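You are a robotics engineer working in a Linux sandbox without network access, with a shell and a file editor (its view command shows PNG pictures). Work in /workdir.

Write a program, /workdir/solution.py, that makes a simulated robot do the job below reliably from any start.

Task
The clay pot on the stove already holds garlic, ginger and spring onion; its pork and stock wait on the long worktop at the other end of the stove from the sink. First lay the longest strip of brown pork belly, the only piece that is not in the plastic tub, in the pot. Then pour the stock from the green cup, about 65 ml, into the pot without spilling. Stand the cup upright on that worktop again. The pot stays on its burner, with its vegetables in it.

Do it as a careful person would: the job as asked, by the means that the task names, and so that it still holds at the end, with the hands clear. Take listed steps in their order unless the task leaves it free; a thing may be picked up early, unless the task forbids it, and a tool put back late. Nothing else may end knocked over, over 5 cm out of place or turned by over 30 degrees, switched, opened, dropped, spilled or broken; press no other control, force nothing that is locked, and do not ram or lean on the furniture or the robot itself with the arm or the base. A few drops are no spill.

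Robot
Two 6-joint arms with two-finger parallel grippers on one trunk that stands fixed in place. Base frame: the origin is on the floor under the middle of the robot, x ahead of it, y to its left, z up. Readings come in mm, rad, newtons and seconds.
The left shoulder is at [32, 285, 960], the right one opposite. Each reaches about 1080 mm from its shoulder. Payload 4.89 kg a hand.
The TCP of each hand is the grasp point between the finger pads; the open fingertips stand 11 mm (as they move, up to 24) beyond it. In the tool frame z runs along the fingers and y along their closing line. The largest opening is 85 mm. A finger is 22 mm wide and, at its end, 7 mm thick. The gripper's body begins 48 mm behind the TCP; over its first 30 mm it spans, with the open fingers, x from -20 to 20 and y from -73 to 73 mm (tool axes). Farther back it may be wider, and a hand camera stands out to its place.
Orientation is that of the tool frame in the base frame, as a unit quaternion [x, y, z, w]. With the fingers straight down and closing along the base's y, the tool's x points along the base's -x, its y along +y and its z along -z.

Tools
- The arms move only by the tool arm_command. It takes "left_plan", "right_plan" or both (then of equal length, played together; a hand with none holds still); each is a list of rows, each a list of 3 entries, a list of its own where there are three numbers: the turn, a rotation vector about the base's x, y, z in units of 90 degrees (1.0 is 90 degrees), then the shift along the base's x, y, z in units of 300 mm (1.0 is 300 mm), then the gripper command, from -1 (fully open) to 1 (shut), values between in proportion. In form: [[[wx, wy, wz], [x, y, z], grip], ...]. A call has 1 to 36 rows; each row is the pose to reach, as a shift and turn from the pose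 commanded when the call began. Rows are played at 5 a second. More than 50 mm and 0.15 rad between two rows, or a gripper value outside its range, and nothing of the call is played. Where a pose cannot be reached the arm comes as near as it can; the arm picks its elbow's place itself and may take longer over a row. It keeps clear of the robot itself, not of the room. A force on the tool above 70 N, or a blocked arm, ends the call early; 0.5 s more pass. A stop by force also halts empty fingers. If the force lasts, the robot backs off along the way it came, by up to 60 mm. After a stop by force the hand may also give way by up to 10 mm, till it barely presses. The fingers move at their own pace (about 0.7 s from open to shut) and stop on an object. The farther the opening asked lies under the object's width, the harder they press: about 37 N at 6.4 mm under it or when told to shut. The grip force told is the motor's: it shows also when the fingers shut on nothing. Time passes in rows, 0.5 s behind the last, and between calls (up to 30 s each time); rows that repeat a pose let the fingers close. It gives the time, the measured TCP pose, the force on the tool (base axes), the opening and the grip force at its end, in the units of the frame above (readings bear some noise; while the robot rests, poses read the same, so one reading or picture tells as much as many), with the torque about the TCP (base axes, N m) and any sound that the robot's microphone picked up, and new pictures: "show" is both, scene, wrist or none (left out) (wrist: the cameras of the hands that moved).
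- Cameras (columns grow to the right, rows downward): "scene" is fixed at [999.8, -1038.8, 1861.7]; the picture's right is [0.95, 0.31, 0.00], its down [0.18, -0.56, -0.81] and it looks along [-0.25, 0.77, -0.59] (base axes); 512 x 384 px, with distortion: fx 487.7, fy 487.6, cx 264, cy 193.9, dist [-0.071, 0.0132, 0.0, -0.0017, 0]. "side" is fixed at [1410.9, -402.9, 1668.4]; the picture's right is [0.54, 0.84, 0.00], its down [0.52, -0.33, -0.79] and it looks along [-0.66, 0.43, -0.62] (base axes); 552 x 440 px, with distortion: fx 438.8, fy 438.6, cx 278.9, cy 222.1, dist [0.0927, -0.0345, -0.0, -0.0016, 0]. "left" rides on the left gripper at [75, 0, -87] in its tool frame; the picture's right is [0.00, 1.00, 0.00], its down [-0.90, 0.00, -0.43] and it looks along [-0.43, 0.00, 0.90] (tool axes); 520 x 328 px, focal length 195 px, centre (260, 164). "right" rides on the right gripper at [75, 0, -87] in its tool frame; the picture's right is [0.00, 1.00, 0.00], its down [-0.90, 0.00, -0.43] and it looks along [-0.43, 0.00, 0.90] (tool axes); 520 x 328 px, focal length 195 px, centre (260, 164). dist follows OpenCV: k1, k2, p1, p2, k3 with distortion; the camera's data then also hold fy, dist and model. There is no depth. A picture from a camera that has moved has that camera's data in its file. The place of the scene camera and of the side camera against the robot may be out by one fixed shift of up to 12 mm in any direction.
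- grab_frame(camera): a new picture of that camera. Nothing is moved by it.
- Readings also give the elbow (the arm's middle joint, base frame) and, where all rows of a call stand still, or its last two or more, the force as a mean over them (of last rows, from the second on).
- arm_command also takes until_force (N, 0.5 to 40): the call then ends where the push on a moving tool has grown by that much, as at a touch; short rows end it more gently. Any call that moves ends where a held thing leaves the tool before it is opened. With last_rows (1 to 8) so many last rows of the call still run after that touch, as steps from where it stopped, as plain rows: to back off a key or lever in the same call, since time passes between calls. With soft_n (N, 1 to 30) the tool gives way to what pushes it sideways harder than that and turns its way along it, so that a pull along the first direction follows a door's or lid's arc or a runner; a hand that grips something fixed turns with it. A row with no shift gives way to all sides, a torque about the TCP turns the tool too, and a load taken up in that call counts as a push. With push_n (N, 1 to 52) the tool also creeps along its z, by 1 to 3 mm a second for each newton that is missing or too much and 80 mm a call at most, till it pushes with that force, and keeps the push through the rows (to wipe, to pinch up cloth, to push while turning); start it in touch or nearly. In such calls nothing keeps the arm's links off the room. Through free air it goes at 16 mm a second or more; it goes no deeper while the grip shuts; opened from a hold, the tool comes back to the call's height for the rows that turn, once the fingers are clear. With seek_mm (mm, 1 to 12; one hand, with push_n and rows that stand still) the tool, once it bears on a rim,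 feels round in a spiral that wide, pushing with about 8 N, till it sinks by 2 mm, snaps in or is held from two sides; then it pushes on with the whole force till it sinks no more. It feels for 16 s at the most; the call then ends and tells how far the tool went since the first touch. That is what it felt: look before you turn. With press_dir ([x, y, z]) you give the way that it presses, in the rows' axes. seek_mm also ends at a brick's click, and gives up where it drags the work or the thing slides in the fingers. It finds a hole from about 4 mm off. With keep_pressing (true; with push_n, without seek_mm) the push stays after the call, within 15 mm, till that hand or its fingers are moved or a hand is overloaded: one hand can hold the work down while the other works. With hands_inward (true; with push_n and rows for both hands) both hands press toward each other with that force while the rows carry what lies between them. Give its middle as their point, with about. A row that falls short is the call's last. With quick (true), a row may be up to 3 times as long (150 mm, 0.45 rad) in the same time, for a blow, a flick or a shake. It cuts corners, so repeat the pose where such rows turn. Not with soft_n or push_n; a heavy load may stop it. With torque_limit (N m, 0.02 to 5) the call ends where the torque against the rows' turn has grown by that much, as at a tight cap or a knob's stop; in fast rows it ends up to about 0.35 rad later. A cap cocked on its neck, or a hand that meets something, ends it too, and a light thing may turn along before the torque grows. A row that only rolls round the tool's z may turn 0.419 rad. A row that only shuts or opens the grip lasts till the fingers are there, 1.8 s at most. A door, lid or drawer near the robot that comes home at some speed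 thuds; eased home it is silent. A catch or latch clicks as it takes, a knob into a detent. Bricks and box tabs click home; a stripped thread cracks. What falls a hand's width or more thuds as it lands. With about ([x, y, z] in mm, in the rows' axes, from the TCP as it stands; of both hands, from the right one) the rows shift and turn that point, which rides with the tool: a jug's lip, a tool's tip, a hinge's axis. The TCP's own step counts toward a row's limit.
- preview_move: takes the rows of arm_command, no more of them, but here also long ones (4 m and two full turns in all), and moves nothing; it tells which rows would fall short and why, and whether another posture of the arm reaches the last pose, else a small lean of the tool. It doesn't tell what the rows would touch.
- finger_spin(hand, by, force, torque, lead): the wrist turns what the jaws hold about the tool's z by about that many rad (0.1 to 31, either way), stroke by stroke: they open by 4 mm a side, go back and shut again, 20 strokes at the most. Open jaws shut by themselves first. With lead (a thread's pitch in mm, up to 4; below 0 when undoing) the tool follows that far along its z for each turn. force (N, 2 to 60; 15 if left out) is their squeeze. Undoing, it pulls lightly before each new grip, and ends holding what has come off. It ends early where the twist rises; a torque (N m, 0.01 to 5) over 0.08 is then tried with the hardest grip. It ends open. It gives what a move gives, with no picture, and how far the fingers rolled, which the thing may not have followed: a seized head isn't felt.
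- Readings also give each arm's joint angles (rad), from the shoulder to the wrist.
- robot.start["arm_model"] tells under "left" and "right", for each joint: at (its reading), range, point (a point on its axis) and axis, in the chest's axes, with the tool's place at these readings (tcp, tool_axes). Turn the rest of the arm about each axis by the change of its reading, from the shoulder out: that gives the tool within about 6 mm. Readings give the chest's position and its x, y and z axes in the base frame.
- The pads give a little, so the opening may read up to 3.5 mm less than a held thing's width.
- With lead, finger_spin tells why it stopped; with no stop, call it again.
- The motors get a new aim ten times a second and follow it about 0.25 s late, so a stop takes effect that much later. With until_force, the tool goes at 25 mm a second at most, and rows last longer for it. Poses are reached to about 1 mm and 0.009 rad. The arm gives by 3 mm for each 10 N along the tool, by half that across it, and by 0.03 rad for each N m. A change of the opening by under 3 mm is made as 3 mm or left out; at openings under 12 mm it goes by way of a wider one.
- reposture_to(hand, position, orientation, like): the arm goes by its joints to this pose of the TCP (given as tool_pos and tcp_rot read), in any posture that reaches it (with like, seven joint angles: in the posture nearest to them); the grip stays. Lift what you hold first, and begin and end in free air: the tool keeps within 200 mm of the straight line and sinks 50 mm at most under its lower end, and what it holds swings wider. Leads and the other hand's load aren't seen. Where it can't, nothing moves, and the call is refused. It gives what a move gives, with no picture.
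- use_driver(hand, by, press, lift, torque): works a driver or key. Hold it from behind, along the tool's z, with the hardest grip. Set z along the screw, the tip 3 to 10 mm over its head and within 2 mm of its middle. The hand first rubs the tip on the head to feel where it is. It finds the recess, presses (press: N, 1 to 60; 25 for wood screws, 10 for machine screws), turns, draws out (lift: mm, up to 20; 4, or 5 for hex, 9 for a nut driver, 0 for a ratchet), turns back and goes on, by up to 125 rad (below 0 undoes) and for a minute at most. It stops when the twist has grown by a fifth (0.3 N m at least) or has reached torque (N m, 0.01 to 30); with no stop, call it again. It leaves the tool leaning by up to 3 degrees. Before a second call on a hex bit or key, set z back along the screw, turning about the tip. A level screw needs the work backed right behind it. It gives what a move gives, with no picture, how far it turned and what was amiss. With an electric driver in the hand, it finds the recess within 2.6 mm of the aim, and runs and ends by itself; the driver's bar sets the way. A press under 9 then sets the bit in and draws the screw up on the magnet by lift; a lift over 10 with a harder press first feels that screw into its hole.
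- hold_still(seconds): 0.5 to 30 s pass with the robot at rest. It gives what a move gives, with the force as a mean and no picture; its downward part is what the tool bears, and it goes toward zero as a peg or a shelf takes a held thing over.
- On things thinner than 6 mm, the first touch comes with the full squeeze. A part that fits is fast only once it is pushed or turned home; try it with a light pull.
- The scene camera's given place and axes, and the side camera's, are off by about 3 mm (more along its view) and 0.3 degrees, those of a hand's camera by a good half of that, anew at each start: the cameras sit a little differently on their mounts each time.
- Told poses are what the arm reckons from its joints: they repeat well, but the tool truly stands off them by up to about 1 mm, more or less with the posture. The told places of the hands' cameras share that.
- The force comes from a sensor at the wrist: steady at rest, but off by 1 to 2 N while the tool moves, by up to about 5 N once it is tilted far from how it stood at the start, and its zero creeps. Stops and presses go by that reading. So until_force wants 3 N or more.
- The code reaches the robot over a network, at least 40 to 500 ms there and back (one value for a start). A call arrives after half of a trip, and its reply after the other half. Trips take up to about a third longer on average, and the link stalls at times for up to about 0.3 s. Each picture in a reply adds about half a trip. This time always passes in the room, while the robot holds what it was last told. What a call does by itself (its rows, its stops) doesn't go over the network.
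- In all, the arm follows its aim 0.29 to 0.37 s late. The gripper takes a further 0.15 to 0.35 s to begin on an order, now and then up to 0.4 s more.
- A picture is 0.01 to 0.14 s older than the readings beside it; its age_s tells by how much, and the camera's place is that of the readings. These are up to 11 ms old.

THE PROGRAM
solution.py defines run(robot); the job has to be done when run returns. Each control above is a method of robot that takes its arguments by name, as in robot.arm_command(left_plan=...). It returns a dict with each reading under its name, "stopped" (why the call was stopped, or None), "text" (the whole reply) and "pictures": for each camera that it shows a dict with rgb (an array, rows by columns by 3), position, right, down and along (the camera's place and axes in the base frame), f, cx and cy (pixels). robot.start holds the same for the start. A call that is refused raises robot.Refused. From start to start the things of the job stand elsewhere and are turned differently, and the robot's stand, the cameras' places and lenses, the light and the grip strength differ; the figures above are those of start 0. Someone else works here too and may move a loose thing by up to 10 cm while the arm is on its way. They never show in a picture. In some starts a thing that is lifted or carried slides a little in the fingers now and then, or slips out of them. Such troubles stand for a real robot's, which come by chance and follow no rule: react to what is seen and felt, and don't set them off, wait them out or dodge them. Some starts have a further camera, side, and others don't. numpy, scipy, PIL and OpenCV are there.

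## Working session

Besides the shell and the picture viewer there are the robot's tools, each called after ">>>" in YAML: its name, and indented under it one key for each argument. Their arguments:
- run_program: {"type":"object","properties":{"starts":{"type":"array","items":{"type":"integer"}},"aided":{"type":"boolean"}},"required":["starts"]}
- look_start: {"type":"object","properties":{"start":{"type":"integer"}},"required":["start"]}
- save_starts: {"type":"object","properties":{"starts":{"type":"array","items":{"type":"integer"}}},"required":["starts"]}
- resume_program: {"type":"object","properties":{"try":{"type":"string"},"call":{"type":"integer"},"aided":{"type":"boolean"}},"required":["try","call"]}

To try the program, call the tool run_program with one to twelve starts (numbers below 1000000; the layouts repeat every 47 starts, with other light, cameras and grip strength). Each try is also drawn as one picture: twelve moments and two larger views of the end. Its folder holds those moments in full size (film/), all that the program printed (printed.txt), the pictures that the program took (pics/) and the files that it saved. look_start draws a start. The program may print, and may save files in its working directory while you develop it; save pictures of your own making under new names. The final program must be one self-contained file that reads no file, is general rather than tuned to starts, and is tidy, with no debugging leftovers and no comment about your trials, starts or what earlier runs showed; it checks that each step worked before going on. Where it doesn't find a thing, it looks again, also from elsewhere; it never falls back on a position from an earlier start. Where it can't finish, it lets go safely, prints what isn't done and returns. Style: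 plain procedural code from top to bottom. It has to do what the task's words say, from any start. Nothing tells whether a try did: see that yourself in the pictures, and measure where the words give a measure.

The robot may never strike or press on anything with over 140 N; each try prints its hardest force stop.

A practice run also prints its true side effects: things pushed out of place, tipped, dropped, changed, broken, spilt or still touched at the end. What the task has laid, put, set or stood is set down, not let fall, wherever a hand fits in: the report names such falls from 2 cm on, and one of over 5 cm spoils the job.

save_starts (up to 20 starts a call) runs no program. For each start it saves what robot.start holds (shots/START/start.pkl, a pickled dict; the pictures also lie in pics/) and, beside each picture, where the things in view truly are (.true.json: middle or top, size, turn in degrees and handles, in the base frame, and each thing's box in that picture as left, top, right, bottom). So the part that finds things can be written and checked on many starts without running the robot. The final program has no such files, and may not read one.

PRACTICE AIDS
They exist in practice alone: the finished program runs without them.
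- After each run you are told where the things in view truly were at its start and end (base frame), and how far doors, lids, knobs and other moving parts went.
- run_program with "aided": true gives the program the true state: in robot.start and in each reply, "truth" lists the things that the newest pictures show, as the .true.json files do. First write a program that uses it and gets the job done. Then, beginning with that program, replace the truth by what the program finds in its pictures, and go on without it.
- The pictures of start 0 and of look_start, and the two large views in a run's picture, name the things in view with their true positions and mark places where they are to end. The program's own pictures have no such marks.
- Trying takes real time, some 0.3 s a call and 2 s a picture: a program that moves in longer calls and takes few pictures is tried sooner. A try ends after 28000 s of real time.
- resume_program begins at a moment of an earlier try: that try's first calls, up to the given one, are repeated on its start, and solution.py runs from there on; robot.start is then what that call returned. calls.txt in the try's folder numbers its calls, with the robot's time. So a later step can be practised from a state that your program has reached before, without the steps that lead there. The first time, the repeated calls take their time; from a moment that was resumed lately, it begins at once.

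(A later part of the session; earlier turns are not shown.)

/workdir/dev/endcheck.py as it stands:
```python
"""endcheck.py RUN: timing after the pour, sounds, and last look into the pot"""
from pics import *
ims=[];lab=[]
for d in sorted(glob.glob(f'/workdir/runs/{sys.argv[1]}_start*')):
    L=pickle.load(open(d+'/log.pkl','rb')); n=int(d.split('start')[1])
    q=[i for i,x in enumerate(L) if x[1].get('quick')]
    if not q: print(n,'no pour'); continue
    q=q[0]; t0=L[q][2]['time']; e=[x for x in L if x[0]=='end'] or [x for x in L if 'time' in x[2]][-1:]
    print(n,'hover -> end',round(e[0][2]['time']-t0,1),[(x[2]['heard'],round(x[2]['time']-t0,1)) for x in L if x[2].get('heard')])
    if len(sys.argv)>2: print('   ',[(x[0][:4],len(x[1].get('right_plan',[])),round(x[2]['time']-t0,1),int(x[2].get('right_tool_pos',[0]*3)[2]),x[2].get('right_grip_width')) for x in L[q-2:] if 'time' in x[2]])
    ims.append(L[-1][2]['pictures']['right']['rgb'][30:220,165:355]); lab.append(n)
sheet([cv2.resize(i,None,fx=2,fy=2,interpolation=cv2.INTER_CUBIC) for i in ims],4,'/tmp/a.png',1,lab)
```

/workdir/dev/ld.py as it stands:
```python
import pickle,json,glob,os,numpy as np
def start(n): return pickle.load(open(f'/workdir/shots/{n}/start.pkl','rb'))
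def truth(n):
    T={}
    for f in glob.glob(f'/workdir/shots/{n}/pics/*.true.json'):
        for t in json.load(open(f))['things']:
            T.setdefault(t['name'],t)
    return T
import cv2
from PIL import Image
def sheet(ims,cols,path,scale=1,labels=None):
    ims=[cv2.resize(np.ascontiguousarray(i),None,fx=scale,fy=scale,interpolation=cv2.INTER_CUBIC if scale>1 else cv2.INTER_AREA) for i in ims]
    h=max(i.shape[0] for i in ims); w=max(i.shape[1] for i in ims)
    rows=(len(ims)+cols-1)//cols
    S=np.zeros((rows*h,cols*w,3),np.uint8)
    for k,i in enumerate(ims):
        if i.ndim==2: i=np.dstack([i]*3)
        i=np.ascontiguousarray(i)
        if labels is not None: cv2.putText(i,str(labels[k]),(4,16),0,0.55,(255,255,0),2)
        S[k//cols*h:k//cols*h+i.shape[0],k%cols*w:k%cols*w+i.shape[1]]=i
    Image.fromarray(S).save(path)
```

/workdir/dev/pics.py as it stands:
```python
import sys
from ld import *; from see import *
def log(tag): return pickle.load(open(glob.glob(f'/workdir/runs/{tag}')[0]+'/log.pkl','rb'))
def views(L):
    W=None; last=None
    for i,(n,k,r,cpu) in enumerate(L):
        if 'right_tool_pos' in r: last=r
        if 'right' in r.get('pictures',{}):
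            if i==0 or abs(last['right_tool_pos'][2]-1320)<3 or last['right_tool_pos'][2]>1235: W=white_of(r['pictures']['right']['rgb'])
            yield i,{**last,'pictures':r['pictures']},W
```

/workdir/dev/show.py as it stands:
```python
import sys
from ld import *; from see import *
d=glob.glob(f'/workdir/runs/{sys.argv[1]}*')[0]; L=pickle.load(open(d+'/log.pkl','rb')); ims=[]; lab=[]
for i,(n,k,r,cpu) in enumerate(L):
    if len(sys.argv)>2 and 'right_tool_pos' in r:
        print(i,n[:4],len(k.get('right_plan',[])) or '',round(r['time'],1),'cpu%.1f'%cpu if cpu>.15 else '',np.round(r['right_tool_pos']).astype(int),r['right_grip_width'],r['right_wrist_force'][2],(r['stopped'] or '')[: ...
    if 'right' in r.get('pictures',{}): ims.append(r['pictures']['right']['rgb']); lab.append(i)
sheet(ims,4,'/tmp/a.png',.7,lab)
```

View /tmp/a.png

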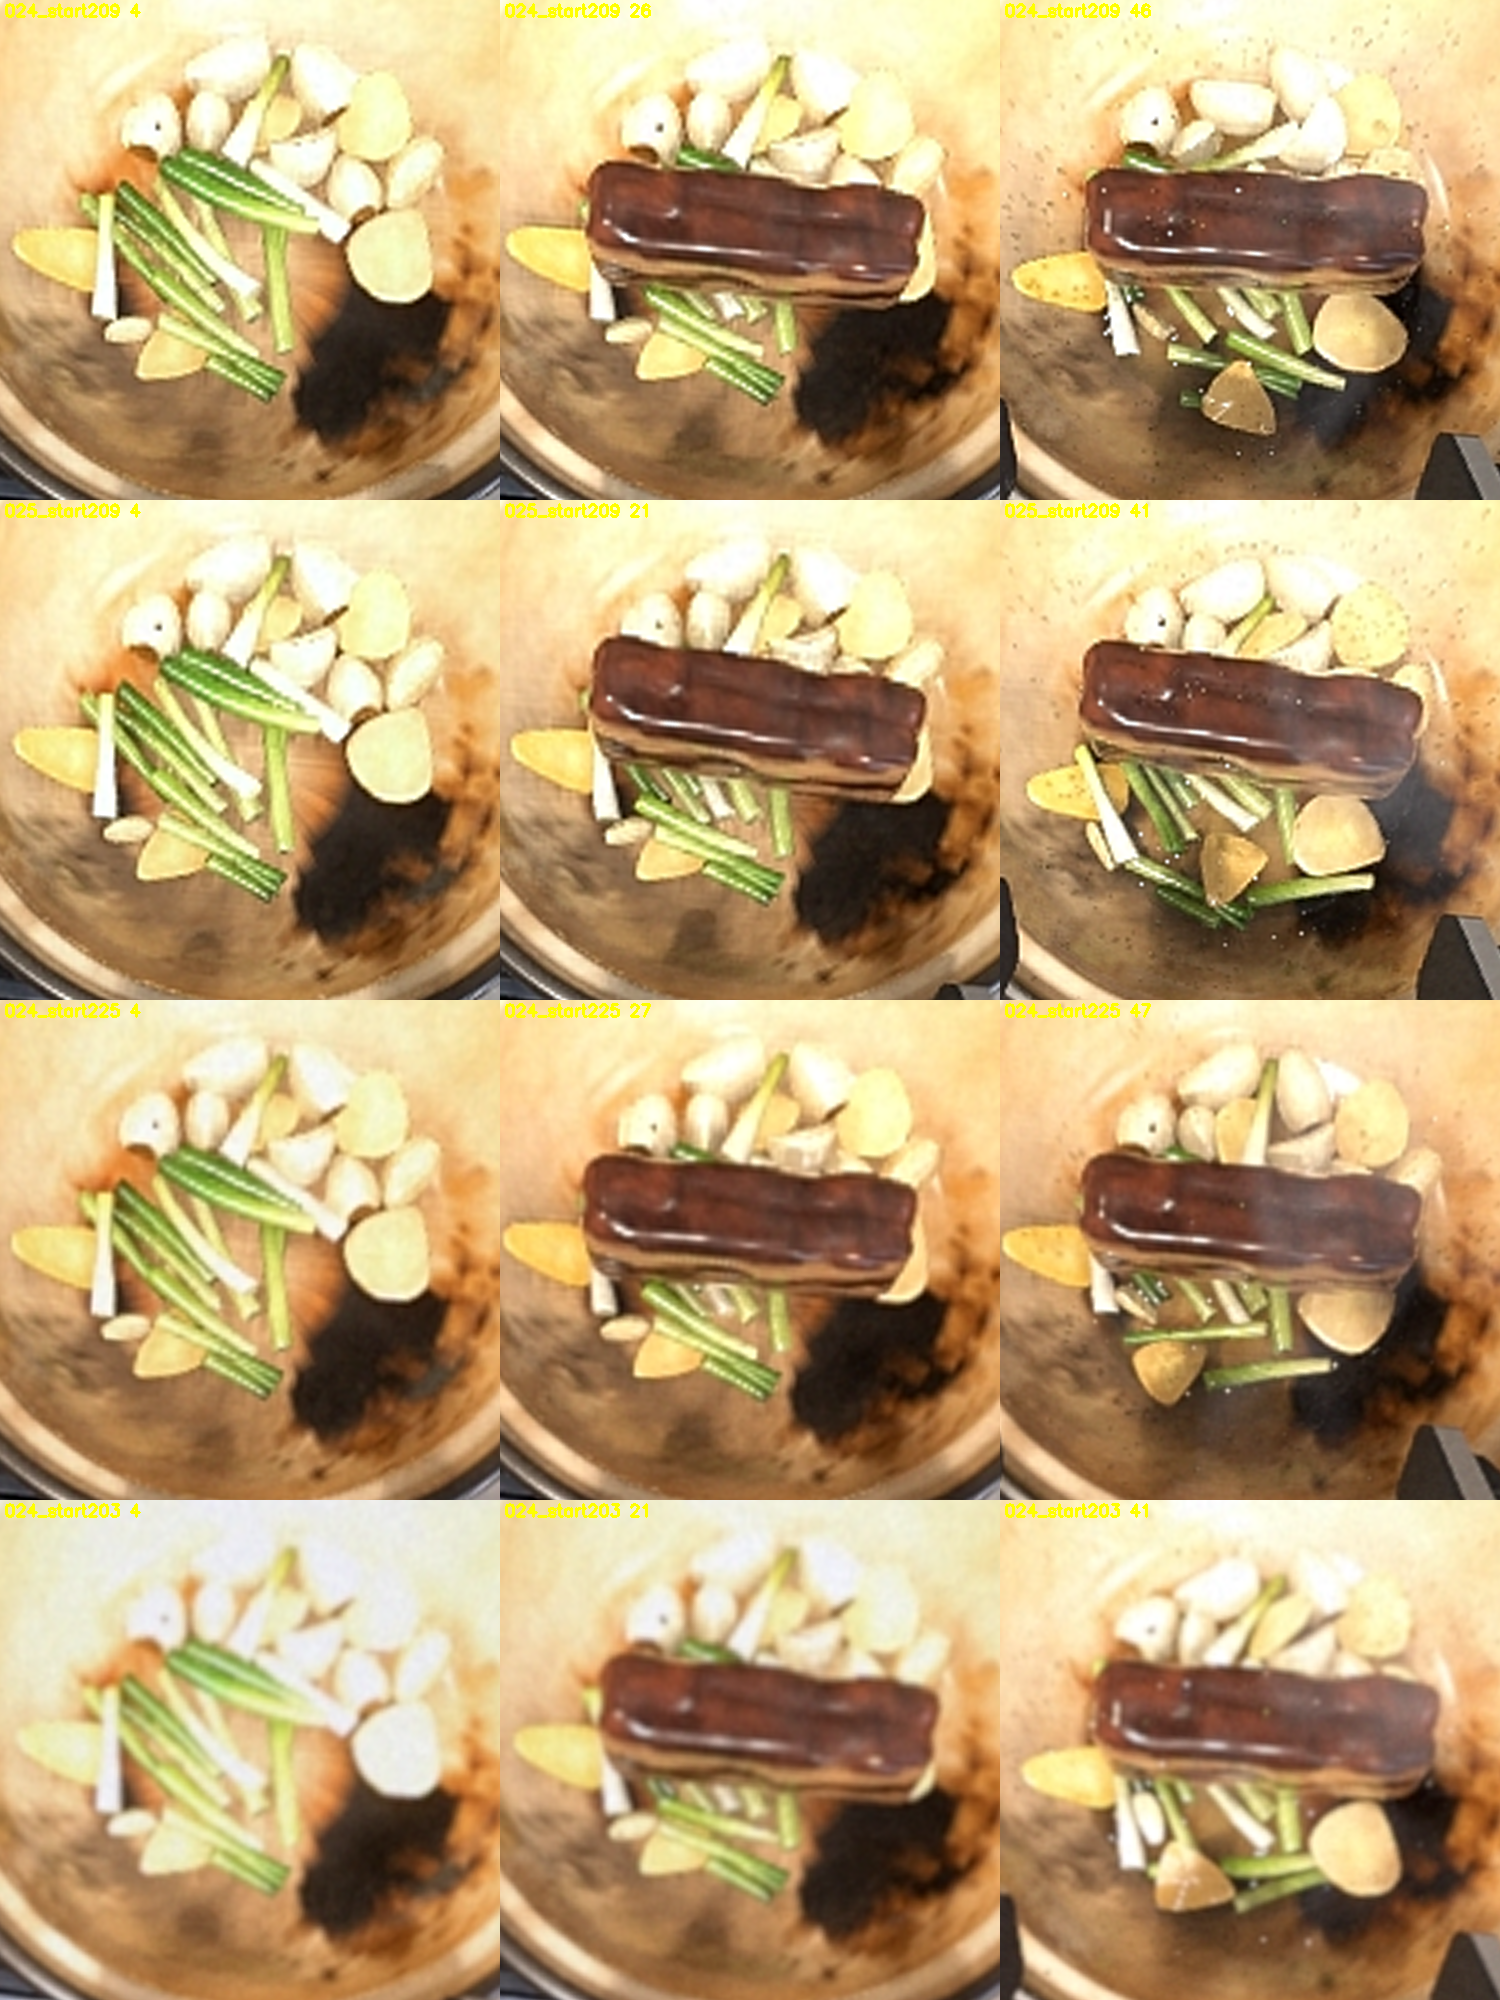

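>>> run_program:
  starts: [235,240,243,246,250,256,272,281,293,303,319,350]

```text
start 235: the program ran to its end; ended at 91 s after 35 calls; force stops 0; side effects: none; picture: runs/029_start235/film.png
truly, at the start (base frame, mm): long pork belly strip middle [692.0, -145.0, 934.0], turned 60.0 degrees; clay pot middle [742.0, 248.0, 993.0], turned -135.0 degrees; green cup middle [973.0, -207.0, 935.0], turned 127.0 degrees; worktop top [615.0, -700.0, 910.0], turned -135.0 degrees
truly, at the end (base frame, mm): long pork belly strip middle [736.0, 249.0, 981.0], turned 144.0 degrees; clay pot middle [742.0, 248.0, 993.0], turned -135.0 degrees; green cup middle [780.0, -117.0, 935.0], turned 133.0 degrees; small white bowl middle [887.0, -276.0, 931.0], turned -135.0 degrees; sugar jar middle [830.0, -357.0, 937.0], turned -135.0 degrees; sugar spoon middle [839.0, -376.0, 951.0], turned -70.0 degrees; peeled chestnut middle [888.0, -55.0, 952.0], turned 127.0 degrees; peeled chestnut middle [918.0, -74.0, 962.0], turned 118.0 degrees; peeled chestnut middle [884.0, -30.0, 963.0], turned 111.0 degrees; sauce dish middle [766.0, -394.0, 923.0], turned -135.0 degrees; peeled chestnut middle [913.0, -52.0, 966.0], turned -140.0 degrees; peeled chestnut middle [912.0, -67.0, 944.0], turned -71.0 degrees; peeled chestnut middle [883.0, -36.0, 940.0], turned -118.0 degrees; peeled chestnut middle [906.0, -18.0, 973.0], turned 46.0 degrees; peeled chestnut middle [919.0, -40.0, 948.0], turned 79.0 degrees; peeled chestnut middle [875.0, -7.0, 944.0], turned 51.0 degrees
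Done.

start 240: the program ran to its end; ended at 117 s after 43 calls; force stops 0; side effects: none; picture: runs/029_start240/film.png
truly, at the start (base frame, mm): long pork belly strip middle [841.0, -72.0, 934.0], turned 158.0 degrees; clay pot middle [813.0, 318.0, 993.0], turned -135.0 degrees; green cup middle [1044.0, -136.0, 935.0], turned 127.0 degrees; worktop top [686.0, -629.0, 910.0], turned -135.0 degrees; oven dial middle [510.0, 357.0, 866.0], turned to 0.0 degrees (shut 0.0, open 270.0); ginger slice middle [741.0, 372.0, 963.0], turned -146.0 degrees; spring onion piece middle [755.0, 359.0, 959.0], turned 50.0 degrees; rear left burner knob middle [413.0, 454.0, 866.0], turned to 0.0 degrees (shut 0.0, open 270.0); rear right burner knob middle [607.0, 260.0, 866.0], turned to 0.0 degrees (shut 0.0, open 270.0); ginger slice middle [756.0, 304.0, 952.0], turned -135.0 degrees; spring onion piece middle [769.0, 357.0, 953.0], turned -86.0 degrees; spring onion piece middle [771.0, 287.0, 955.0], turned -62.0 degrees; spring onion piece middle [776.0, 306.0, 956.0], turned 106.0 degrees; spring onion piece middle [771.0, 272.0, 954.0], turned -68.0 degrees; spring onion piece middle [780.0, 344.0, 952.0], turned 100.0 degrees; spring onion piece middle [788.0, 352.0, 952.0], turned 97.0 degrees
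truly, at the end (base frame, mm): long pork belly strip middle [815.0, 318.0, 980.0], turned 140.0 degrees; clay pot middle [813.0, 318.0, 993.0], turned -135.0 degrees; green cup middle [851.0, -45.0, 935.0], turned 134.0 degrees; worktop top [686.0, -629.0, 910.0], turned -135.0 degrees; small white bowl middle [958.0, -206.0, 931.0], turned -135.0 degrees; sugar jar middle [900.0, -286.0, 937.0], turned -135.0 degrees; sugar spoon middle [910.0, -306.0, 951.0], turned -70.0 degrees; peeled chestnut middle [958.0, 16.0, 952.0], turned 127.0 degrees; peeled chestnut middle [989.0, -4.0, 962.0], turned 118.0 degrees; peeled chestnut middle [955.0, 41.0, 963.0], turned 111.0 degrees; peeled chestnut middle [984.0, 19.0, 966.0], turned -140.0 degrees; peeled chestnut middle [983.0, 4.0, 944.0], turned -71.0 degrees; peeled chestnut middle [953.0, 34.0, 940.0], turned -118.0 degrees; sauce dish middle [836.0, -323.0, 923.0], turned -135.0 degrees; peeled chestnut middle [976.0, 52.0, 973.0], turned 46.0 degrees; peeled chestnut middle [990.0, 31.0, 948.0], turned 79.0 degrees
truly, parts that move: oven dial turns from 0 (shut) to 270 (open) degrees: 0 at the start, 0 to 0 on the way, 0 at the end; rear left burner knob turns from 0 (shut) to 270 (open) degrees: 0 at the start, 0 to 0 on the way, 0 at the end; rear right burner knob turns from 0 (shut) to 270 (open) degrees: 0 at the start, 0 to 0 on the way, 0 at the end; front left burner knob turns from 0 (shut) to 270 (open) degrees: 0 at the start, 0 to 0 on the way, 0 at the end
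Done.

start 243: the program ran to its end; ended at 152 s after 68 calls; force stops 0; side effects: ginger slice on the floor; picture: runs/029_start243/film.png
truly, at the start (base frame, mm): long pork belly strip middle [797.0, -126.0, 934.0], turned 1.0 degrees; clay pot middle [742.0, 248.0, 993.0], turned -135.0 degrees; green cup middle [973.0, -207.0, 935.0], turned 127.0 degrees; worktop top [615.0, -700.0, 910.0], turned -135.0 degrees
truly, at the end (base frame, mm): long pork belly strip middle [735.0, 249.0, 980.0], turned -36.0 degrees; clay pot middle [742.0, 248.0, 993.0], turned -135.0 degrees; green cup middle [632.0, -288.0, 935.0], turned -118.0 degrees; worktop top [615.0, -700.0, 910.0], turned -135.0 degrees; sauce dish middle [766.0, -394.0, 923.0], turned -135.0 degrees; narrow pork belly strip middle [458.0, -486.0, 935.0], turned -43.0 degrees; pork belly cube middle [404.0, -477.0, 935.0], turned -130.0 degrees; sugar jar middle [830.0, -357.0, 937.0], turned -135.0 degrees; sugar spoon middle [839.0, -376.0, 951.0], turned -70.0 degrees; thick pork belly piece middle [452.0, -559.0, 938.0], turned -135.0 degrees; plastic tub middle [403.0, -544.0, 938.0], turned -135.0 degrees; empty glass jar middle [880.0, -416.0, 939.0], turned -135.0 degrees; clay pot lid middle [687.0, -630.0, 949.0], turned -135.0 degrees; small white bowl middle [890.0, -282.0, 931.0], turned -135.0 degrees; red pork belly strip middle [348.0, -534.0, 936.0], turned -134.0 degrees; cutlery drawer middle [533.0, -528.0, 768.0], slid to 0.0 (shut 0.0, open 420.0)
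truly, parts that move: cutlery drawer slides from 0 (shut) to 420 (open) mm: 0 at the start, 0 to 0 on the way, 0 at the end
Setback: the load slipped out of the fingers
Setback: the load slipped out of the fingers
Done.

start 246: the program ran to its end; ended at 85 s after 35 calls; force stops 0; side effects: none; picture: runs/029_start246/film.png
truly, at the start (base frame, mm): long pork belly strip middle [712.0, -321.0, 934.0], turned -129.0 degrees; clay pot middle [813.0, 248.0, 993.0], turned -135.0 degrees; green cup middle [1044.0, -207.0, 935.0], turned 127.0 degrees; worktop top [686.0, -700.0, 910.0], turned -135.0 degrees
truly, at the end (base frame, mm): long pork belly strip middle [810.0, 252.0, 980.0], turned -39.0 degrees; clay pot middle [813.0, 248.0, 993.0], turned -135.0 degrees; green cup middle [849.0, -118.0, 935.0], turned 142.0 degrees; worktop top [686.0, -700.0, 910.0], turned -135.0 degrees; small white bowl middle [958.0, -276.0, 931.0], turned -135.0 degrees; sugar jar middle [900.0, -357.0, 937.0], turned -135.0 degrees; sugar spoon middle [910.0, -376.0, 951.0], turned -70.0 degrees; peeled chestnut middle [958.0, -55.0, 952.0], turned 127.0 degrees; peeled chestnut middle [989.0, -74.0, 962.0], turned 118.0 degrees; peeled chestnut middle [955.0, -30.0, 963.0], turned 111.0 degrees; peeled chestnut middle [983.0, -67.0, 944.0], turned -71.0 degrees; peeled chestnut middle [984.0, -52.0, 966.0], turned -140.0 degrees; peeled chestnut middle [953.0, -36.0, 940.0], turned -118.0 degrees; sauce dish middle [836.0, -394.0, 923.0], turned -135.0 degrees; peeled chestnut middle [976.0, -18.0, 973.0], turned 46.0 degrees; peeled chestnut middle [990.0, -40.0, 948.0], turned 79.0 degrees
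truly, parts that move: cutlery drawer slides from 0 (shut) to 420 (open) mm: 0 at the start, 0 to 0 on the way, 0 at the end
Done.

start 250: the program ran to its end; ended at 99 s after 40 calls; force stops 0; side effects: none; picture: runs/029_start250/film.png
truly, at the start (base frame, mm): long pork belly strip middle [772.0, -113.0, 934.0], turned -122.0 degrees; clay pot middle [813.0, 247.0, 993.0], turned -135.0 degrees; green cup middle [1044.0, -207.0, 935.0], turned 127.0 degrees; worktop top [686.0, -700.0, 910.0], turned -135.0 degrees
truly, at the end (base frame, mm): long pork belly strip middle [815.0, 246.0, 980.0], turned -47.0 degrees; clay pot middle [813.0, 247.0, 993.0], turned -135.0 degrees; green cup middle [848.0, -118.0, 935.0], turned 141.0 degrees; worktop top [686.0, -700.0, 910.0], turned -135.0 degrees; small white bowl middle [958.0, -276.0, 931.0], turned -135.0 degrees; sugar jar middle [900.0, -357.0, 937.0], turned -135.0 degrees; sugar spoon middle [910.0, -376.0, 951.0], turned -70.0 degrees; peeled chestnut middle [958.0, -55.0, 952.0], turned 127.0 degrees; peeled chestnut middle [989.0, -75.0, 962.0], turned 118.0 degrees; peeled chestnut middle [955.0, -30.0, 963.0], turned 111.0 degrees; peeled chestnut middle [983.0, -67.0, 944.0], turned -71.0 degrees; peeled chestnut middle [984.0, -52.0, 966.0], turned -140.0 degrees; peeled chestnut middle [953.0, -36.0, 940.0], turned -118.0 degrees; sauce dish middle [836.0, -394.0, 923.0], turned -135.0 degrees; peeled chestnut middle [976.0, -18.0, 973.0], turned 46.0 degrees; peeled chestnut middle [990.0, -40.0, 948.0], turned 79.0 degrees
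truly, parts that move: front left burner knob turns from 0 (shut) to 270 (open) degrees: 0 at the start, 0 to 0 on the way, 0 at the end
Done.

start 256: the program ran to its end; ended at 91 s after 40 calls; force stops 0; side effects: none; picture: runs/029_start256/film.png
truly, at the start (base frame, mm): long pork belly strip middle [678.0, -279.0, 934.0], turned -103.0 degrees; clay pot middle [813.0, 248.0, 993.0], turned -135.0 degrees; green cup middle [1044.0, -207.0, 935.0], turned 127.0 degrees; worktop top [686.0, -700.0, 910.0], turned -135.0 degrees; pork belly cube middle [475.0, -477.0, 935.0], turned -130.0 degrees; narrow pork belly strip middle [529.0, -486.0, 935.0], turned -43.0 degrees
truly, at the end (base frame, mm): long pork belly strip middle [812.0, 254.0, 981.0], turned -46.0 degrees; clay pot middle [813.0, 248.0, 993.0], turned -135.0 degrees; green cup middle [849.0, -122.0, 935.0], turned 135.0 degrees; small white bowl middle [958.0, -276.0, 931.0], turned -135.0 degrees; sugar jar middle [900.0, -357.0, 937.0], turned -135.0 degrees; sugar spoon middle [910.0, -376.0, 951.0], turned -70.0 degrees; peeled chestnut middle [958.0, -55.0, 952.0], turned 127.0 degrees; peeled chestnut middle [989.0, -74.0, 962.0], turned 118.0 degrees; peeled chestnut middle [955.0, -30.0, 963.0], turned 111.0 degrees; sauce dish middle [836.0, -394.0, 923.0], turned -135.0 degrees; peeled chestnut middle [983.0, -67.0, 944.0], turned -71.0 degrees; peeled chestnut middle [984.0, -52.0, 966.0], turned -140.0 degrees; peeled chestnut middle [953.0, -36.0, 940.0], turned -118.0 degrees; peeled chestnut middle [976.0, -18.0, 973.0], turned 46.0 degrees; peeled chestnut middle [990.0, -40.0, 948.0], turned 79.0 degrees; peeled chestnut middle [946.0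, -7.0, 944.0], turned 51.0 degrees
truly, parts that move: cutlery drawer slides from 0 (shut) to 420 (open) mm: 0 at the start, 0 to 0 on the way, 0 at the end
Done.

start 272: the program ran to its end; ended at 88 s after 35 calls; force stops 0; side effects: none; picture: runs/029_start272/film.png
truly, at the start (base frame, mm): long pork belly strip middle [743.0, -298.0, 934.0], turned -95.0 degrees; clay pot middle [813.0, 248.0, 993.0], turned -135.0 degrees; green cup middle [1044.0, -207.0, 935.0], turned 127.0 degrees; worktop top [686.0, -700.0, 910.0], turned -135.0 degrees
truly, at the end (base frame, mm): long pork belly strip middle [812.0, 249.0, 980.0], turned -43.0 degrees; clay pot middle [813.0, 248.0, 993.0], turned -135.0 degrees; green cup middle [850.0, -120.0, 935.0], turned 139.0 degrees; worktop top [686.0, -700.0, 910.0], turned -135.0 degrees; small white bowl middle [958.0, -276.0, 931.0], turned -135.0 degrees; sugar jar middle [900.0, -357.0, 937.0], turned -135.0 degrees; sugar spoon middle [910.0, -376.0, 951.0], turned -70.0 degrees; peeled chestnut middle [958.0, -55.0, 952.0], turned 127.0 degrees; peeled chestnut middle [989.0, -74.0, 962.0], turned 118.0 degrees; peeled chestnut middle [955.0, -30.0, 963.0], turned 111.0 degrees; peeled chestnut middle [983.0, -67.0, 944.0], turned -71.0 degrees; peeled chestnut middle [984.0, -52.0, 966.0], turned -140.0 degrees; peeled chestnut middle [953.0, -36.0, 940.0], turned -118.0 degrees; sauce dish middle [836.0, -394.0, 923.0], turned -135.0 degrees; peeled chestnut middle [976.0, -18.0, 973.0], turned 46.0 degrees; peeled chestnut middle [990.0, -40.0, 948.0], turned 79.0 degrees
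truly, parts that move: cutlery drawer slides from 0 (shut) to 420 (open) mm: 0 at the start, 0 to 0 on the way, 0 at the end
Done.

start 281: the program ran to its end; ended at 101 s after 48 calls; force stops 0; side effects: none; picture: runs/029_start281/film.png
truly, at the start (base frame, mm): long pork belly strip middle [814.0, -195.0, 934.0], turned 50.0 degrees; clay pot middle [813.0, 318.0, 993.0], turned -135.0 degrees; green cup middle [1044.0, -136.0, 935.0], turned 127.0 degrees; worktop top [686.0, -629.0, 910.0], turned -135.0 degrees; garlic clove middle [743.0, 327.0, 954.0], turned 156.0 degrees; ginger slice middle [741.0, 372.0, 963.0], turned -146.0 degrees; oven dial middle [510.0, 357.0, 866.0], turned to 0.0 degrees (shut 0.0, open 270.0); ginger slice middle [756.0, 305.0, 952.0], turned -135.0 degrees; rear right burner knob middle [607.0, 260.0, 866.0], turned to 0.0 degrees (shut 0.0, open 270.0); spring onion piece middle [755.0, 359.0, 959.0], turned 50.0 degrees; spring onion piece middle [771.0, 272.0, 954.0], turned -68.0 degrees; spring onion piece middle [771.0, 287.0, 955.0], turned -62.0 degrees; spring onion piece middle [776.0, 306.0, 956.0], turned 106.0 degrees; spring onion piece middle [769.0, 357.0, 953.0], turned -86.0 degrees; spring onion piece middle [780.0, 345.0, 952.0], turned 100.0 degrees; spring onion piece middle [788.0, 352.0, 952.0], turned 97.0 degrees
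truly, at the end (base frame, mm): long pork belly strip middle [791.0, 302.0, 983.0], turned 150.0 degrees; clay pot middle [813.0, 318.0, 993.0], turned -135.0 degrees; green cup middle [852.0, -45.0, 935.0], turned 134.0 degrees; worktop top [686.0, -629.0, 910.0], turned -135.0 degrees; small white bowl middle [960.0, -213.0, 931.0], turned -150.0 degrees; sugar jar middle [899.0, -287.0, 937.0], turned -134.0 degrees; sugar spoon middle [909.0, -306.0, 950.0], turned -70.0 degrees; peeled chestnut middle [958.0, 16.0, 952.0], turned 127.0 degrees; peeled chestnut middle [989.0, -4.0, 962.0], turned 118.0 degrees; peeled chestnut middle [955.0, 41.0, 963.0], turned 111.0 degrees; peeled chestnut middle [983.0, 4.0, 944.0], turned -71.0 degrees; peeled chestnut middle [984.0, 19.0, 966.0], turned -140.0 degrees; peeled chestnut middle [953.0, 35.0, 940.0], turned -118.0 degrees; sauce dish middle [835.0, -324.0, 923.0], turned -135.0 degrees; peeled chestnut middle [976.0, 52.0, 973.0], turned 46.0 degrees; peeled chestnut middle [990.0, 31.0, 948.0], turned 79.0 degrees
truly, parts that move: oven dial turns from 0 (shut) to 270 (open) degrees: 0 at the start, 0 to 0 on the way, 0 at the end; rear right burner knob turns from 0 (shut) to 270 (open) degrees: 0 at the start, 0 to 0 on the way, 0 at the end; front left burner knob turns from 0 (shut) to 270 (open) degrees: 0 at the start, 0 to 0 on the way, 0 at the end; rear left burner knob turns from 0 (shut) to 270 (open) degrees: 0 at the start, 0 to 0 on the way, 0 at the end
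Done.

start 293: the program ran to its end; ended at 131 s after 55 calls; force stops 0; side effects: none; picture: runs/029_start293/film.png
truly, at the start (base frame, mm): long pork belly strip middle [712.0, -321.0, 934.0], turned -129.0 degrees; clay pot middle [813.0, 248.0, 993.0], turned -135.0 degrees; green cup middle [1044.0, -207.0, 935.0], turned 127.0 degrees; worktop top [686.0, -700.0, 910.0], turned -135.0 degrees
truly, at the end (base frame, mm): long pork belly strip middle [802.0, 250.0, 978.0], turned -34.0 degrees; clay pot middle [813.0, 248.0, 993.0], turned -135.0 degrees; green cup middle [855.0, -114.0, 935.0], turned 133.0 degrees; worktop top [686.0, -700.0, 910.0], turned -135.0 degrees; small white bowl middle [958.0, -276.0, 931.0], turned -135.0 degrees; sugar jar middle [900.0, -357.0, 937.0], turned -135.0 degrees; sugar spoon middle [910.0, -376.0, 951.0], turned -70.0 degrees; peeled chestnut middle [958.0, -55.0, 952.0], turned 127.0 degrees; peeled chestnut middle [989.0, -74.0, 962.0], turned 118.0 degrees; peeled chestnut middle [955.0, -30.0, 963.0], turned 111.0 degrees; peeled chestnut middle [983.0, -67.0, 944.0], turned -71.0 degrees; peeled chestnut middle [984.0, -52.0, 966.0], turned -140.0 degrees; peeled chestnut middle [953.0, -36.0, 940.0], turned -118.0 degrees; sauce dish middle [836.0, -394.0, 923.0], turned -135.0 degrees; peeled chestnut middle [976.0, -18.0, 973.0], turned 46.0 degrees; peeled chestnut middle [990.0, -40.0, 948.0], turned 79.0 degrees
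truly, parts that move: cutlery drawer slides from 0 (shut) to 420 (open) mm: 0 at the start, 0 to 0 on the way, 0 at the end
Setback: the load slipped out of the fingers
Done.

start 303: the program ran to its end; ended at 89 s after 36 calls; force stops 0; side effects: none; picture: runs/029_start303/film.png
truly, at the start (base frame, mm): long pork belly strip middle [678.0, -279.0, 934.0], turned -103.0 degrees; clay pot middle [813.0, 248.0, 993.0], turned -135.0 degrees; green cup middle [1044.0, -207.0, 935.0], turned 127.0 degrees; worktop top [686.0, -700.0, 910.0], turned -135.0 degrees
truly, at the end (base frame, mm): long pork belly strip middle [816.0, 257.0, 979.0], turned -46.0 degrees; clay pot middle [813.0, 248.0, 993.0], turned -135.0 degrees; green cup middle [856.0, -110.0, 935.0], turned 132.0 degrees; worktop top [686.0, -700.0, 910.0], turned -135.0 degrees; small white bowl middle [958.0, -276.0, 931.0], turned -135.0 degrees; sugar jar middle [900.0, -357.0, 937.0], turned -135.0 degrees; sugar spoon middle [910.0, -376.0, 951.0], turned -70.0 degrees; peeled chestnut middle [958.0, -54.0, 952.0], turned 127.0 degrees; peeled chestnut middle [989.0, -74.0, 962.0], turned 118.0 degrees; peeled chestnut middle [955.0, -30.0, 963.0], turned 110.0 degrees; peeled chestnut middle [983.0, -52.0, 965.0], turned -139.0 degrees; peeled chestnut middle [983.0, -67.0, 944.0], turned -70.0 degrees; peeled chestnut middle [953.0, -36.0, 939.0], turned -119.0 degrees; sauce dish middle [836.0, -394.0, 923.0], turned -135.0 degrees; peeled chestnut middle [977.0, -18.0, 973.0], turned 45.0 degrees; peeled chestnut middle [990.0, -40.0, 948.0], turned 79.0 degrees
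truly, parts that move: front left burner knob turns from 0 (shut) to 270 (open) degrees: 0 at the start, 0 to 0 on the way, 0 at the end; cutlery drawer slides from 0 (shut) to 420 (open) mm: 0 at the start, 0 to 0 on the way, 0 at the end
Done.

start 319: the program ran to its end; ended at 84 s after 35 calls; force stops 0; side effects: none; picture: runs/029_start319/film.png
truly, at the start (base frame, mm): long pork belly strip middle [743.0, -298.0, 934.0], turned -95.0 degrees; clay pot middle [813.0, 248.0, 993.0], turned -135.0 degrees; green cup middle [1044.0, -207.0, 935.0], turned 127.0 degrees; worktop top [686.0, -700.0, 910.0], turned -135.0 degrees; oven dial middle [510.0, 286.0, 866.0], turned to 0.0 degrees (shut 0.0, open 270.0); rear left burner knob middle [413.0, 383.0, 866.0], turned to 0.0 degrees (shut 0.0, open 270.0); rear right burner knob middle [607.0, 190.0, 866.0], turned to 0.0 degrees (shut 0.0, open 270.0)
truly, at the end (base frame, mm): long pork belly strip middle [792.0, 242.0, 987.0], turned -40.0 degrees; clay pot middle [813.0, 248.0, 993.0], turned -135.0 degrees; green cup middle [847.0, -119.0, 935.0], turned 143.0 degrees; worktop top [686.0, -700.0, 910.0], turned -135.0 degrees; small white bowl middle [958.0, -276.0, 931.0], turned -135.0 degrees; sugar jar middle [900.0, -357.0, 937.0], turned -135.0 degrees; sugar spoon middle [910.0, -376.0, 951.0], turned -70.0 degrees; peeled chestnut middle [958.0, -55.0, 952.0], turned 127.0 degrees; peeled chestnut middle [989.0, -74.0, 962.0], turned 118.0 degrees; peeled chestnut middle [955.0, -30.0, 963.0], turned 111.0 degrees; peeled chestnut middle [983.0, -67.0, 944.0], turned -71.0 degrees; peeled chestnut middle [984.0, -52.0, 966.0], turned -140.0 degrees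; peeled chestnut middle [953.0, -36.0, 940.0], turned -118.0 degrees; sauce dish middle [836.0, -394.0, 923.0], turned -135.0 degrees; peeled chestnut middle [976.0, -18.0, 973.0], turned 46.0 degrees; peeled chestnut middle [990.0, -40.0, 948.0], turned 79.0 degrees
truly, parts that move: oven dial turns from 0 (shut) to 270 (open) degrees: 0 at the start, 0 to 0 on the way, 0 at the end; rear left burner knob turns from 0 (shut) to 270 (open) degrees: 0 at the start, 0 to 0 on the way, 0 at the end; rear right burner knob turns from 0 (shut) to 270 (open) degrees: 0 at the start, 0 to 0 on the way, 0 at the end; front left burner knob turns from 0 (shut) to 270 (open) degrees: 0 at the start, 0 to 0 on the way, 0 at the end; cutlery drawer slides from 0 (shut) to 420 (open) mm: 0 at the start, 0 to 0 on the way, 0 at the end
Done.

start 350: the program ran to its end; ended at 99 s after 35 calls; force stops 0; side effects: none; picture: runs/029_start350/film.png
truly, at the start (base frame, mm): long pork belly strip middle [678.0, -279.0, 934.0], turned -103.0 degrees; clay pot middle [813.0, 248.0, 993.0], turned -135.0 degrees; green cup middle [1044.0, -207.0, 935.0], turned 127.0 degrees; worktop top [686.0, -700.0, 910.0], turned -135.0 degrees; oven dial middle [510.0, 286.0, 866.0], turned to 0.0 degrees (shut 0.0, open 270.0)
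truly, at the end (base frame, mm): long pork belly strip middle [808.0, 257.0, 981.0], turned -44.0 degrees; clay pot middle [813.0, 248.0, 993.0], turned -135.0 degrees; green cup middle [849.0, -118.0, 935.0], turned 139.0 degrees; small white bowl middle [958.0, -276.0, 931.0], turned -135.0 degrees; sugar jar middle [900.0, -357.0, 937.0], turned -135.0 degrees; sugar spoon middle [910.0, -376.0, 951.0], turned -70.0 degrees; peeled chestnut middle [958.0, -55.0, 952.0], turned 127.0 degrees; peeled chestnut middle [989.0, -74.0, 962.0], turned 118.0 degrees; peeled chestnut middle [955.0, -30.0, 963.0], turned 111.0 degrees; peeled chestnut middle [983.0, -67.0, 944.0], turned -71.0 degrees; peeled chestnut middle [984.0, -52.0, 966.0], turned -140.0 degrees; peeled chestnut middle [953.0, -36.0, 940.0], turned -118.0 degrees; sauce dish middle [836.0, -394.0, 923.0], turned -135.0 degrees; peeled chestnut middle [976.0, -18.0, 973.0], turned 46.0 degrees; peeled chestnut middle [990.0, -40.0, 948.0], turned 79.0 degrees; peeled chestnut middle [946.0, -7.0, 944.0], turned 51.0 degrees
truly, parts that move: oven dial turns from 0 (shut) to 270 (open) degrees: 0 at the start, 0 to 0 on the way, 0 at the end; front left burner knob turns from 0 (shut) to 270 (open) degrees: 0 at the start, 0 to 0 on the way, 0 at the end; cutlery drawer slides from 0 (shut) to 420 (open) mm: 0 at the start, 0 to 0 on the way, 0 at the end
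Done.
```

```bash
cd /workdir/dev; python endcheck.py 029 2>&1 | grep -v "\[\]" | head -5; python show.py 029_start243 v | cut -c1-110 | tail -52; cp /tmp/a.png /tmp/b.png; echo; python show.py 029_start281 v | cut -c1-110 | tail -36
```

```text
235 hover -> end 3.7 [('thud', 3.7)]
243 hover -> end 37.5 [('thud, thud', 25.9)]
293 hover -> end 3.9 [('thud', -85.2)]
0 star  0.0  [ 378  -92 1294] 85.2 0.0 
1 arm_  4.8  [ 378  -92 1294] 85.2 0.2 
2 repo  8.5  [ 628  140 1170] 85.2 2.0 
3 arm_ 4 10.1  [ 628  140 1170] 85.2 1.9 
5 arm_ 15 14.1  [ 507 -274 1320] 85.2 1.6 
7 repo  18.6 cpu0.4 [ 778 -132 1143] 85.2 0.4 
8 arm_ 4 20.8  [ 778 -132 1143] 75.2 -0.1 
10 arm_ 7 23.3 cpu0.2 [ 799 -127 1013] 75.2 0.3 
12 arm_ 5 25.3  [ 799 -127  998] 75.2 0.3 
13 arm_ 13 28.7  [ 799 -127  942] 75.2 0.5 
15 arm_ 2 31.6  [ 799 -128  943] 39.2 0.5 
16 arm_ 28 33.9  [ 803 -125 1052] 0.0 0.0 stopped in row 9 (right hand): the held thing left the tool;
17 hold  35.0  [ 804 -126 1052] 0.0 0.1 
18 arm_ 8 37.4  [ 804 -126 1140] 0.0 0.3 
19 repo  41.2  [ 636  145 1170] 0.0 2.2 
20 arm_ 4 42.8  [ 635  145 1170] 85.2 1.9 
22 arm_ 15 46.8  [ 507 -275 1320] 85.2 1.7 
24 repo  51.2 cpu0.4 [ 790 -124 1143] 85.2 0.0 
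25 arm_ 4 53.1  [ 790 -124 1143] 75.2 0.4 
27 arm_ 7 55.7 cpu0.2 [ 810 -120 1012] 75.2 0.4 
29 arm_ 5 57.6  [ 808 -120  999] 75.2 -0.2 
30 arm_ 13 61.0  [ 808 -120  943] 75.2 0.2 
32 arm_ 2 63.2  [ 808 -120  943] 39.2 0.7 
33 arm_ 28 69.6  [ 694  205 1140] 39.2 -1.9 
35 arm_ 9 72.4  [ 729  238 1030] 39.2 -1.6 
36 arm_ 30 77.1  [732 241 995] 39.2 -0.1 stopped in row 21 (right hand): the force on the tool change
37 arm_ 5 79.3  [ 712  215 1099] 58.8 0.8 
38 arm_ 18 83.7  [ 636  146 1170] 85.2 1.8 
40 arm_ 15 88.0 cpu0.3 [ 508 -275 1320] 85.2 1.7 
42 arm_ 13 91.8 cpu0.2 [ 835 -307 1112] 25.6 1.7 
44 arm_ 7 94.2  [ 941 -277 1015] 25.6 1.9 
46 arm_ 5 96.2  [ 953 -274 1004] 25.6 1.8 
47 arm_ 13 99.6  [ 987 -260  962] 25.6 1.7 
49 arm_ 2 101.6  [ 987 -260  962] 8.0 2.6 
50 arm_ 27 107.9  [ 810  196 1139] 6.4 -0.6 
52 arm_ 32 114.9  [ 802 -170  988] 0.0 2.2 stopped in row 31 (right hand): the held thing left the tool
53 hold  116.0  [ 802 -170  987] 0.0 2.2 
54 arm_ 9 118.6  [ 802 -170 1140] 0.0 1.5 
55 arm_ 13 122.3 cpu0.3 [ 508 -275 1320] 85.2 1.5 
57 arm_ 11 125.6 cpu0.2 [ 710 -346 1112] 26.0 2.0 
59 arm_ 7 128.1  [ 768 -263 1015] 26.0 2.4 
61 arm_ 5 130.1  [ 773 -254 1004] 26.0 1.8 
62 arm_ 13 133.4  [ 788 -221  962] 26.0 2.3 
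64 arm_ 2 135.2  [ 788 -220  962] 8.0 3.5 
65 arm_ 24 140.8  [ 809  196 1139] 6.8 0.6 
67 arm_ 33 148.4  [ 641 -321  977] 6.8 -0.1 
68 arm_ 12 152.4  [ 596 -347 1059] 25.6 2.2 

0 star  0.0  [ 374 -101 1240] 85.1 0.0 
1 arm_  4.7  [ 374 -101 1240] 85.1 0.2 
2 repo  8.5  [ 704  220 1170] 85.1 -2.8 
3 arm_ 4 10.0  [ 704  220 1170] 85.1 -2.7 
5 arm_ 17 14.2  [ 507 -274 1320] 85.1 -3.5 
7 arm_ 12 17.9 cpu0.4 [ 795 -199 1143] 75.2 0.3 
9 arm_ 7 20.3 cpu0.2 [ 811 -195 1012] 75.2 0.6 
11 arm_ 7 22.5  [ 812 -195 1143] 75.2 0.3 
12 arm_ 4 24.1  [ 812 -195 1143] 75.2 0.2 
14 arm_ 7 26.5 cpu0.2 [ 869 -168 1013] 75.2 0.3 
16 arm_ 5 28.4  [ 872 -168  998] 75.2 0.0 
17 arm_ 13 31.1  [ 871 -168  964] 75.2 1.2 stopped in row 11 (right hand): the force on the tool change
18 arm_ 12 34.2  [ 821 -184 1142] 75.2 -0.6 
19 arm_ 4 35.8  [ 820 -185 1142] 75.2 0.1 
21 arm_ 7 38.1 cpu0.2 [ 870 -167 1013] 75.2 0.7 
23 arm_ 5 40.0  [ 871 -168  998] 75.2 0.4 
24 arm_ 13 43.3  [ 871 -168  944] 75.2 2.4 
26 arm_ 2 45.8  [ 872 -167  944] 38.7 2.7 
27 arm_ 34 53.3  [ 756  263 1139] 37.1 -5.0 
29 arm_ 9 55.9  [ 781  289 1031] 37.1 -4.5 
30 arm_ 30 58.6  [ 783  290 1018] 37.1 -3.7 stopped in row 10 (right hand): the force on the tool change
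31 arm_ 23 59.8  [ 783  290 1018] 37.1 -3.3 stopped in row 3 (right hand): the force on the tool changed
32 arm_ 5 62.1  [ 746  242 1101] 56.3 -2.8 
33 arm_ 17 66.2  [ 706  217 1171] 85.1 -2.9 
35 arm_ 17 70.6 cpu0.2 [ 507 -275 1320] 85.1 -3.7 
37 arm_ 15 74.5 cpu0.2 [ 918 -242 1112] 25.9 -3.0 
39 arm_ 7 76.8  [1016 -204 1015] 25.9 -3.2 
41 arm_ 5 78.7  [1027 -201 1003] 25.9 -2.5 
42 arm_ 13 82.0  [1059 -187  962] 25.9 -2.8 
44 arm_ 2 83.8  [1059 -187  962] 8.0 -1.9 
45 arm_ 28 90.1  [ 826  211 1140] 7.0 -4.4 
47 arm_ 31 97.2  [874 -94 977] 7.0 -4.4 
48 arm_ 12 100.9  [ 833 -130 1058] 26.2 -3.2 
```

View /tmp/a.png

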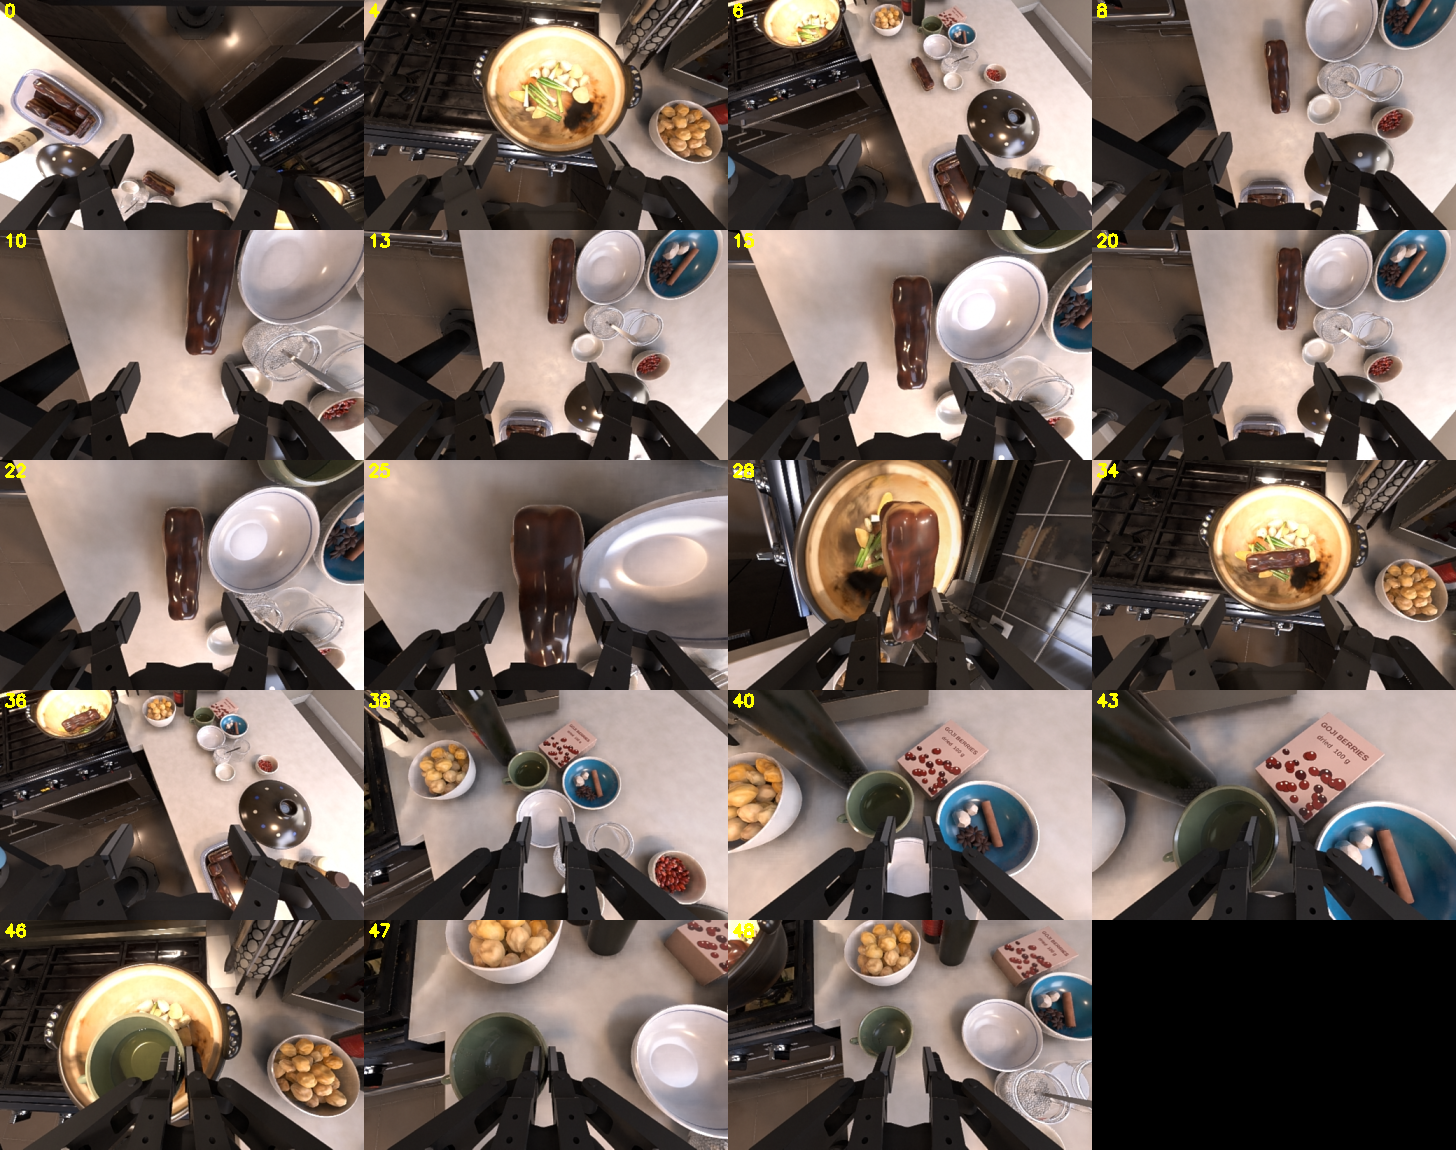

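```bash
cd /workdir/dev; cat > t38.py <<'E'
"""cup grip widths: at take, over the pot, after the pour; and slide measured in the picture"""
from pics import *
from scipy.optimize import minimize
rows=[]
for d in sorted(glob.glob('/workdir/runs/02[5-9]_start*')+glob.glob('/workdir/runs/03*_start*')):
    L=pickle.load(open(d+'/log.pkl','rb')); w=[]
    for i,x in enumerate(L):
        r=x[2]
        if 'right_grip_width' in r and x[0]=='arm_command' and (3<r['right_grip_width']<11 or x[1].get('quick')):
            n=len(x[1]['right_plan']); w.append(('|' if n==2 else 'P' if x[1].get('quick') else '')+str(r['right_grip_width']))
    vals=[float(a.strip('|P')) for a in w]
    if vals and max(vals)-min(vals)>0.6: print(d.split('/')[-1],' '.join(w))
    else: rows.append(vals[0] if vals else 0)
print(len(rows),'steady',sorted(rows))
E
python t38.py; python - <<'E'
from pics import *
ims=[];lab=[]
for tag,ii in (('029_start243',(48,51,52,56,66,67)),('026_start214',(30,33,51,52)),('026_start210',(39,40))):
    L=log(tag)
    for i in ii:
        im=L[i][2]['pictures']['right']['rgb']
        ims.append(cv2.resize(im[60:260,130:350] if i!=56 else im[0:200,130:350],None,fx=1.5,fy=1.5,interpolation=cv2.INTER_CUBIC)); lab.append(f'{tag} {i}')
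sheet(ims,6,'/tmp/a.png',1,lab)
E
```

```text
025_start12 |8.1 8.1 P7.8 P85.2
025_start189 |8.1 8.1 P8.1 P85.3
025_start209 |7.6 6.9 P6.9 P85.1
026_start206 |8.2 7.4 P7.4
026_start208 4.9 |8.1 7.6 P7.6
026_start210 |7.6 6.4 P6.4
026_start211 |7.6 6.4 P5.5
026_start213 |7.6 7.2 P6.4
026_start214 |8.2 6.2 6.2 6.2 6.2 |8.2 7.0 P6.2
027_start215 |8.0 6.3 5.7 5.7 |8.0 6.7 P4.8
027_start220 |8.0 7.2 P6.4
027_start222 |8.1 6.8 P5.9
027_start227 |8.0 8.0 P7.3
027_start230 |8.0 6.8 P6.8
027_start231 |8.2 7.5 P6.5
027_start232 |7.6 7.6 P6.8
027_start233 |8.4 7.2 P6.8
028_start222 |8.1 7.8 P6.8 4.7 4.7 4.3 4.3 4.0 4.0
028_start230 |8.0 7.6 P7.2 6.1 6.1 6.1 6.1 6.1 6.1
029_start235 |7.7 6.4 P6.4
029_start240 |8.1 6.7 P7.3
029_start243 |8.0 6.4 P0.0 |8.0 6.8 P6.8
029_start281 |8.0 7.0 P7.0
029_start293 |8.4 8.0 P6.8
029_start303 |8.3 7.1 P6.0
14 steady [7.6, 7.6, 7.6, 7.7, 7.7, 7.8, 8.0, 8.0, 8.0, 8.0, 8.1, 8.1, 8.1, 8.1]
```

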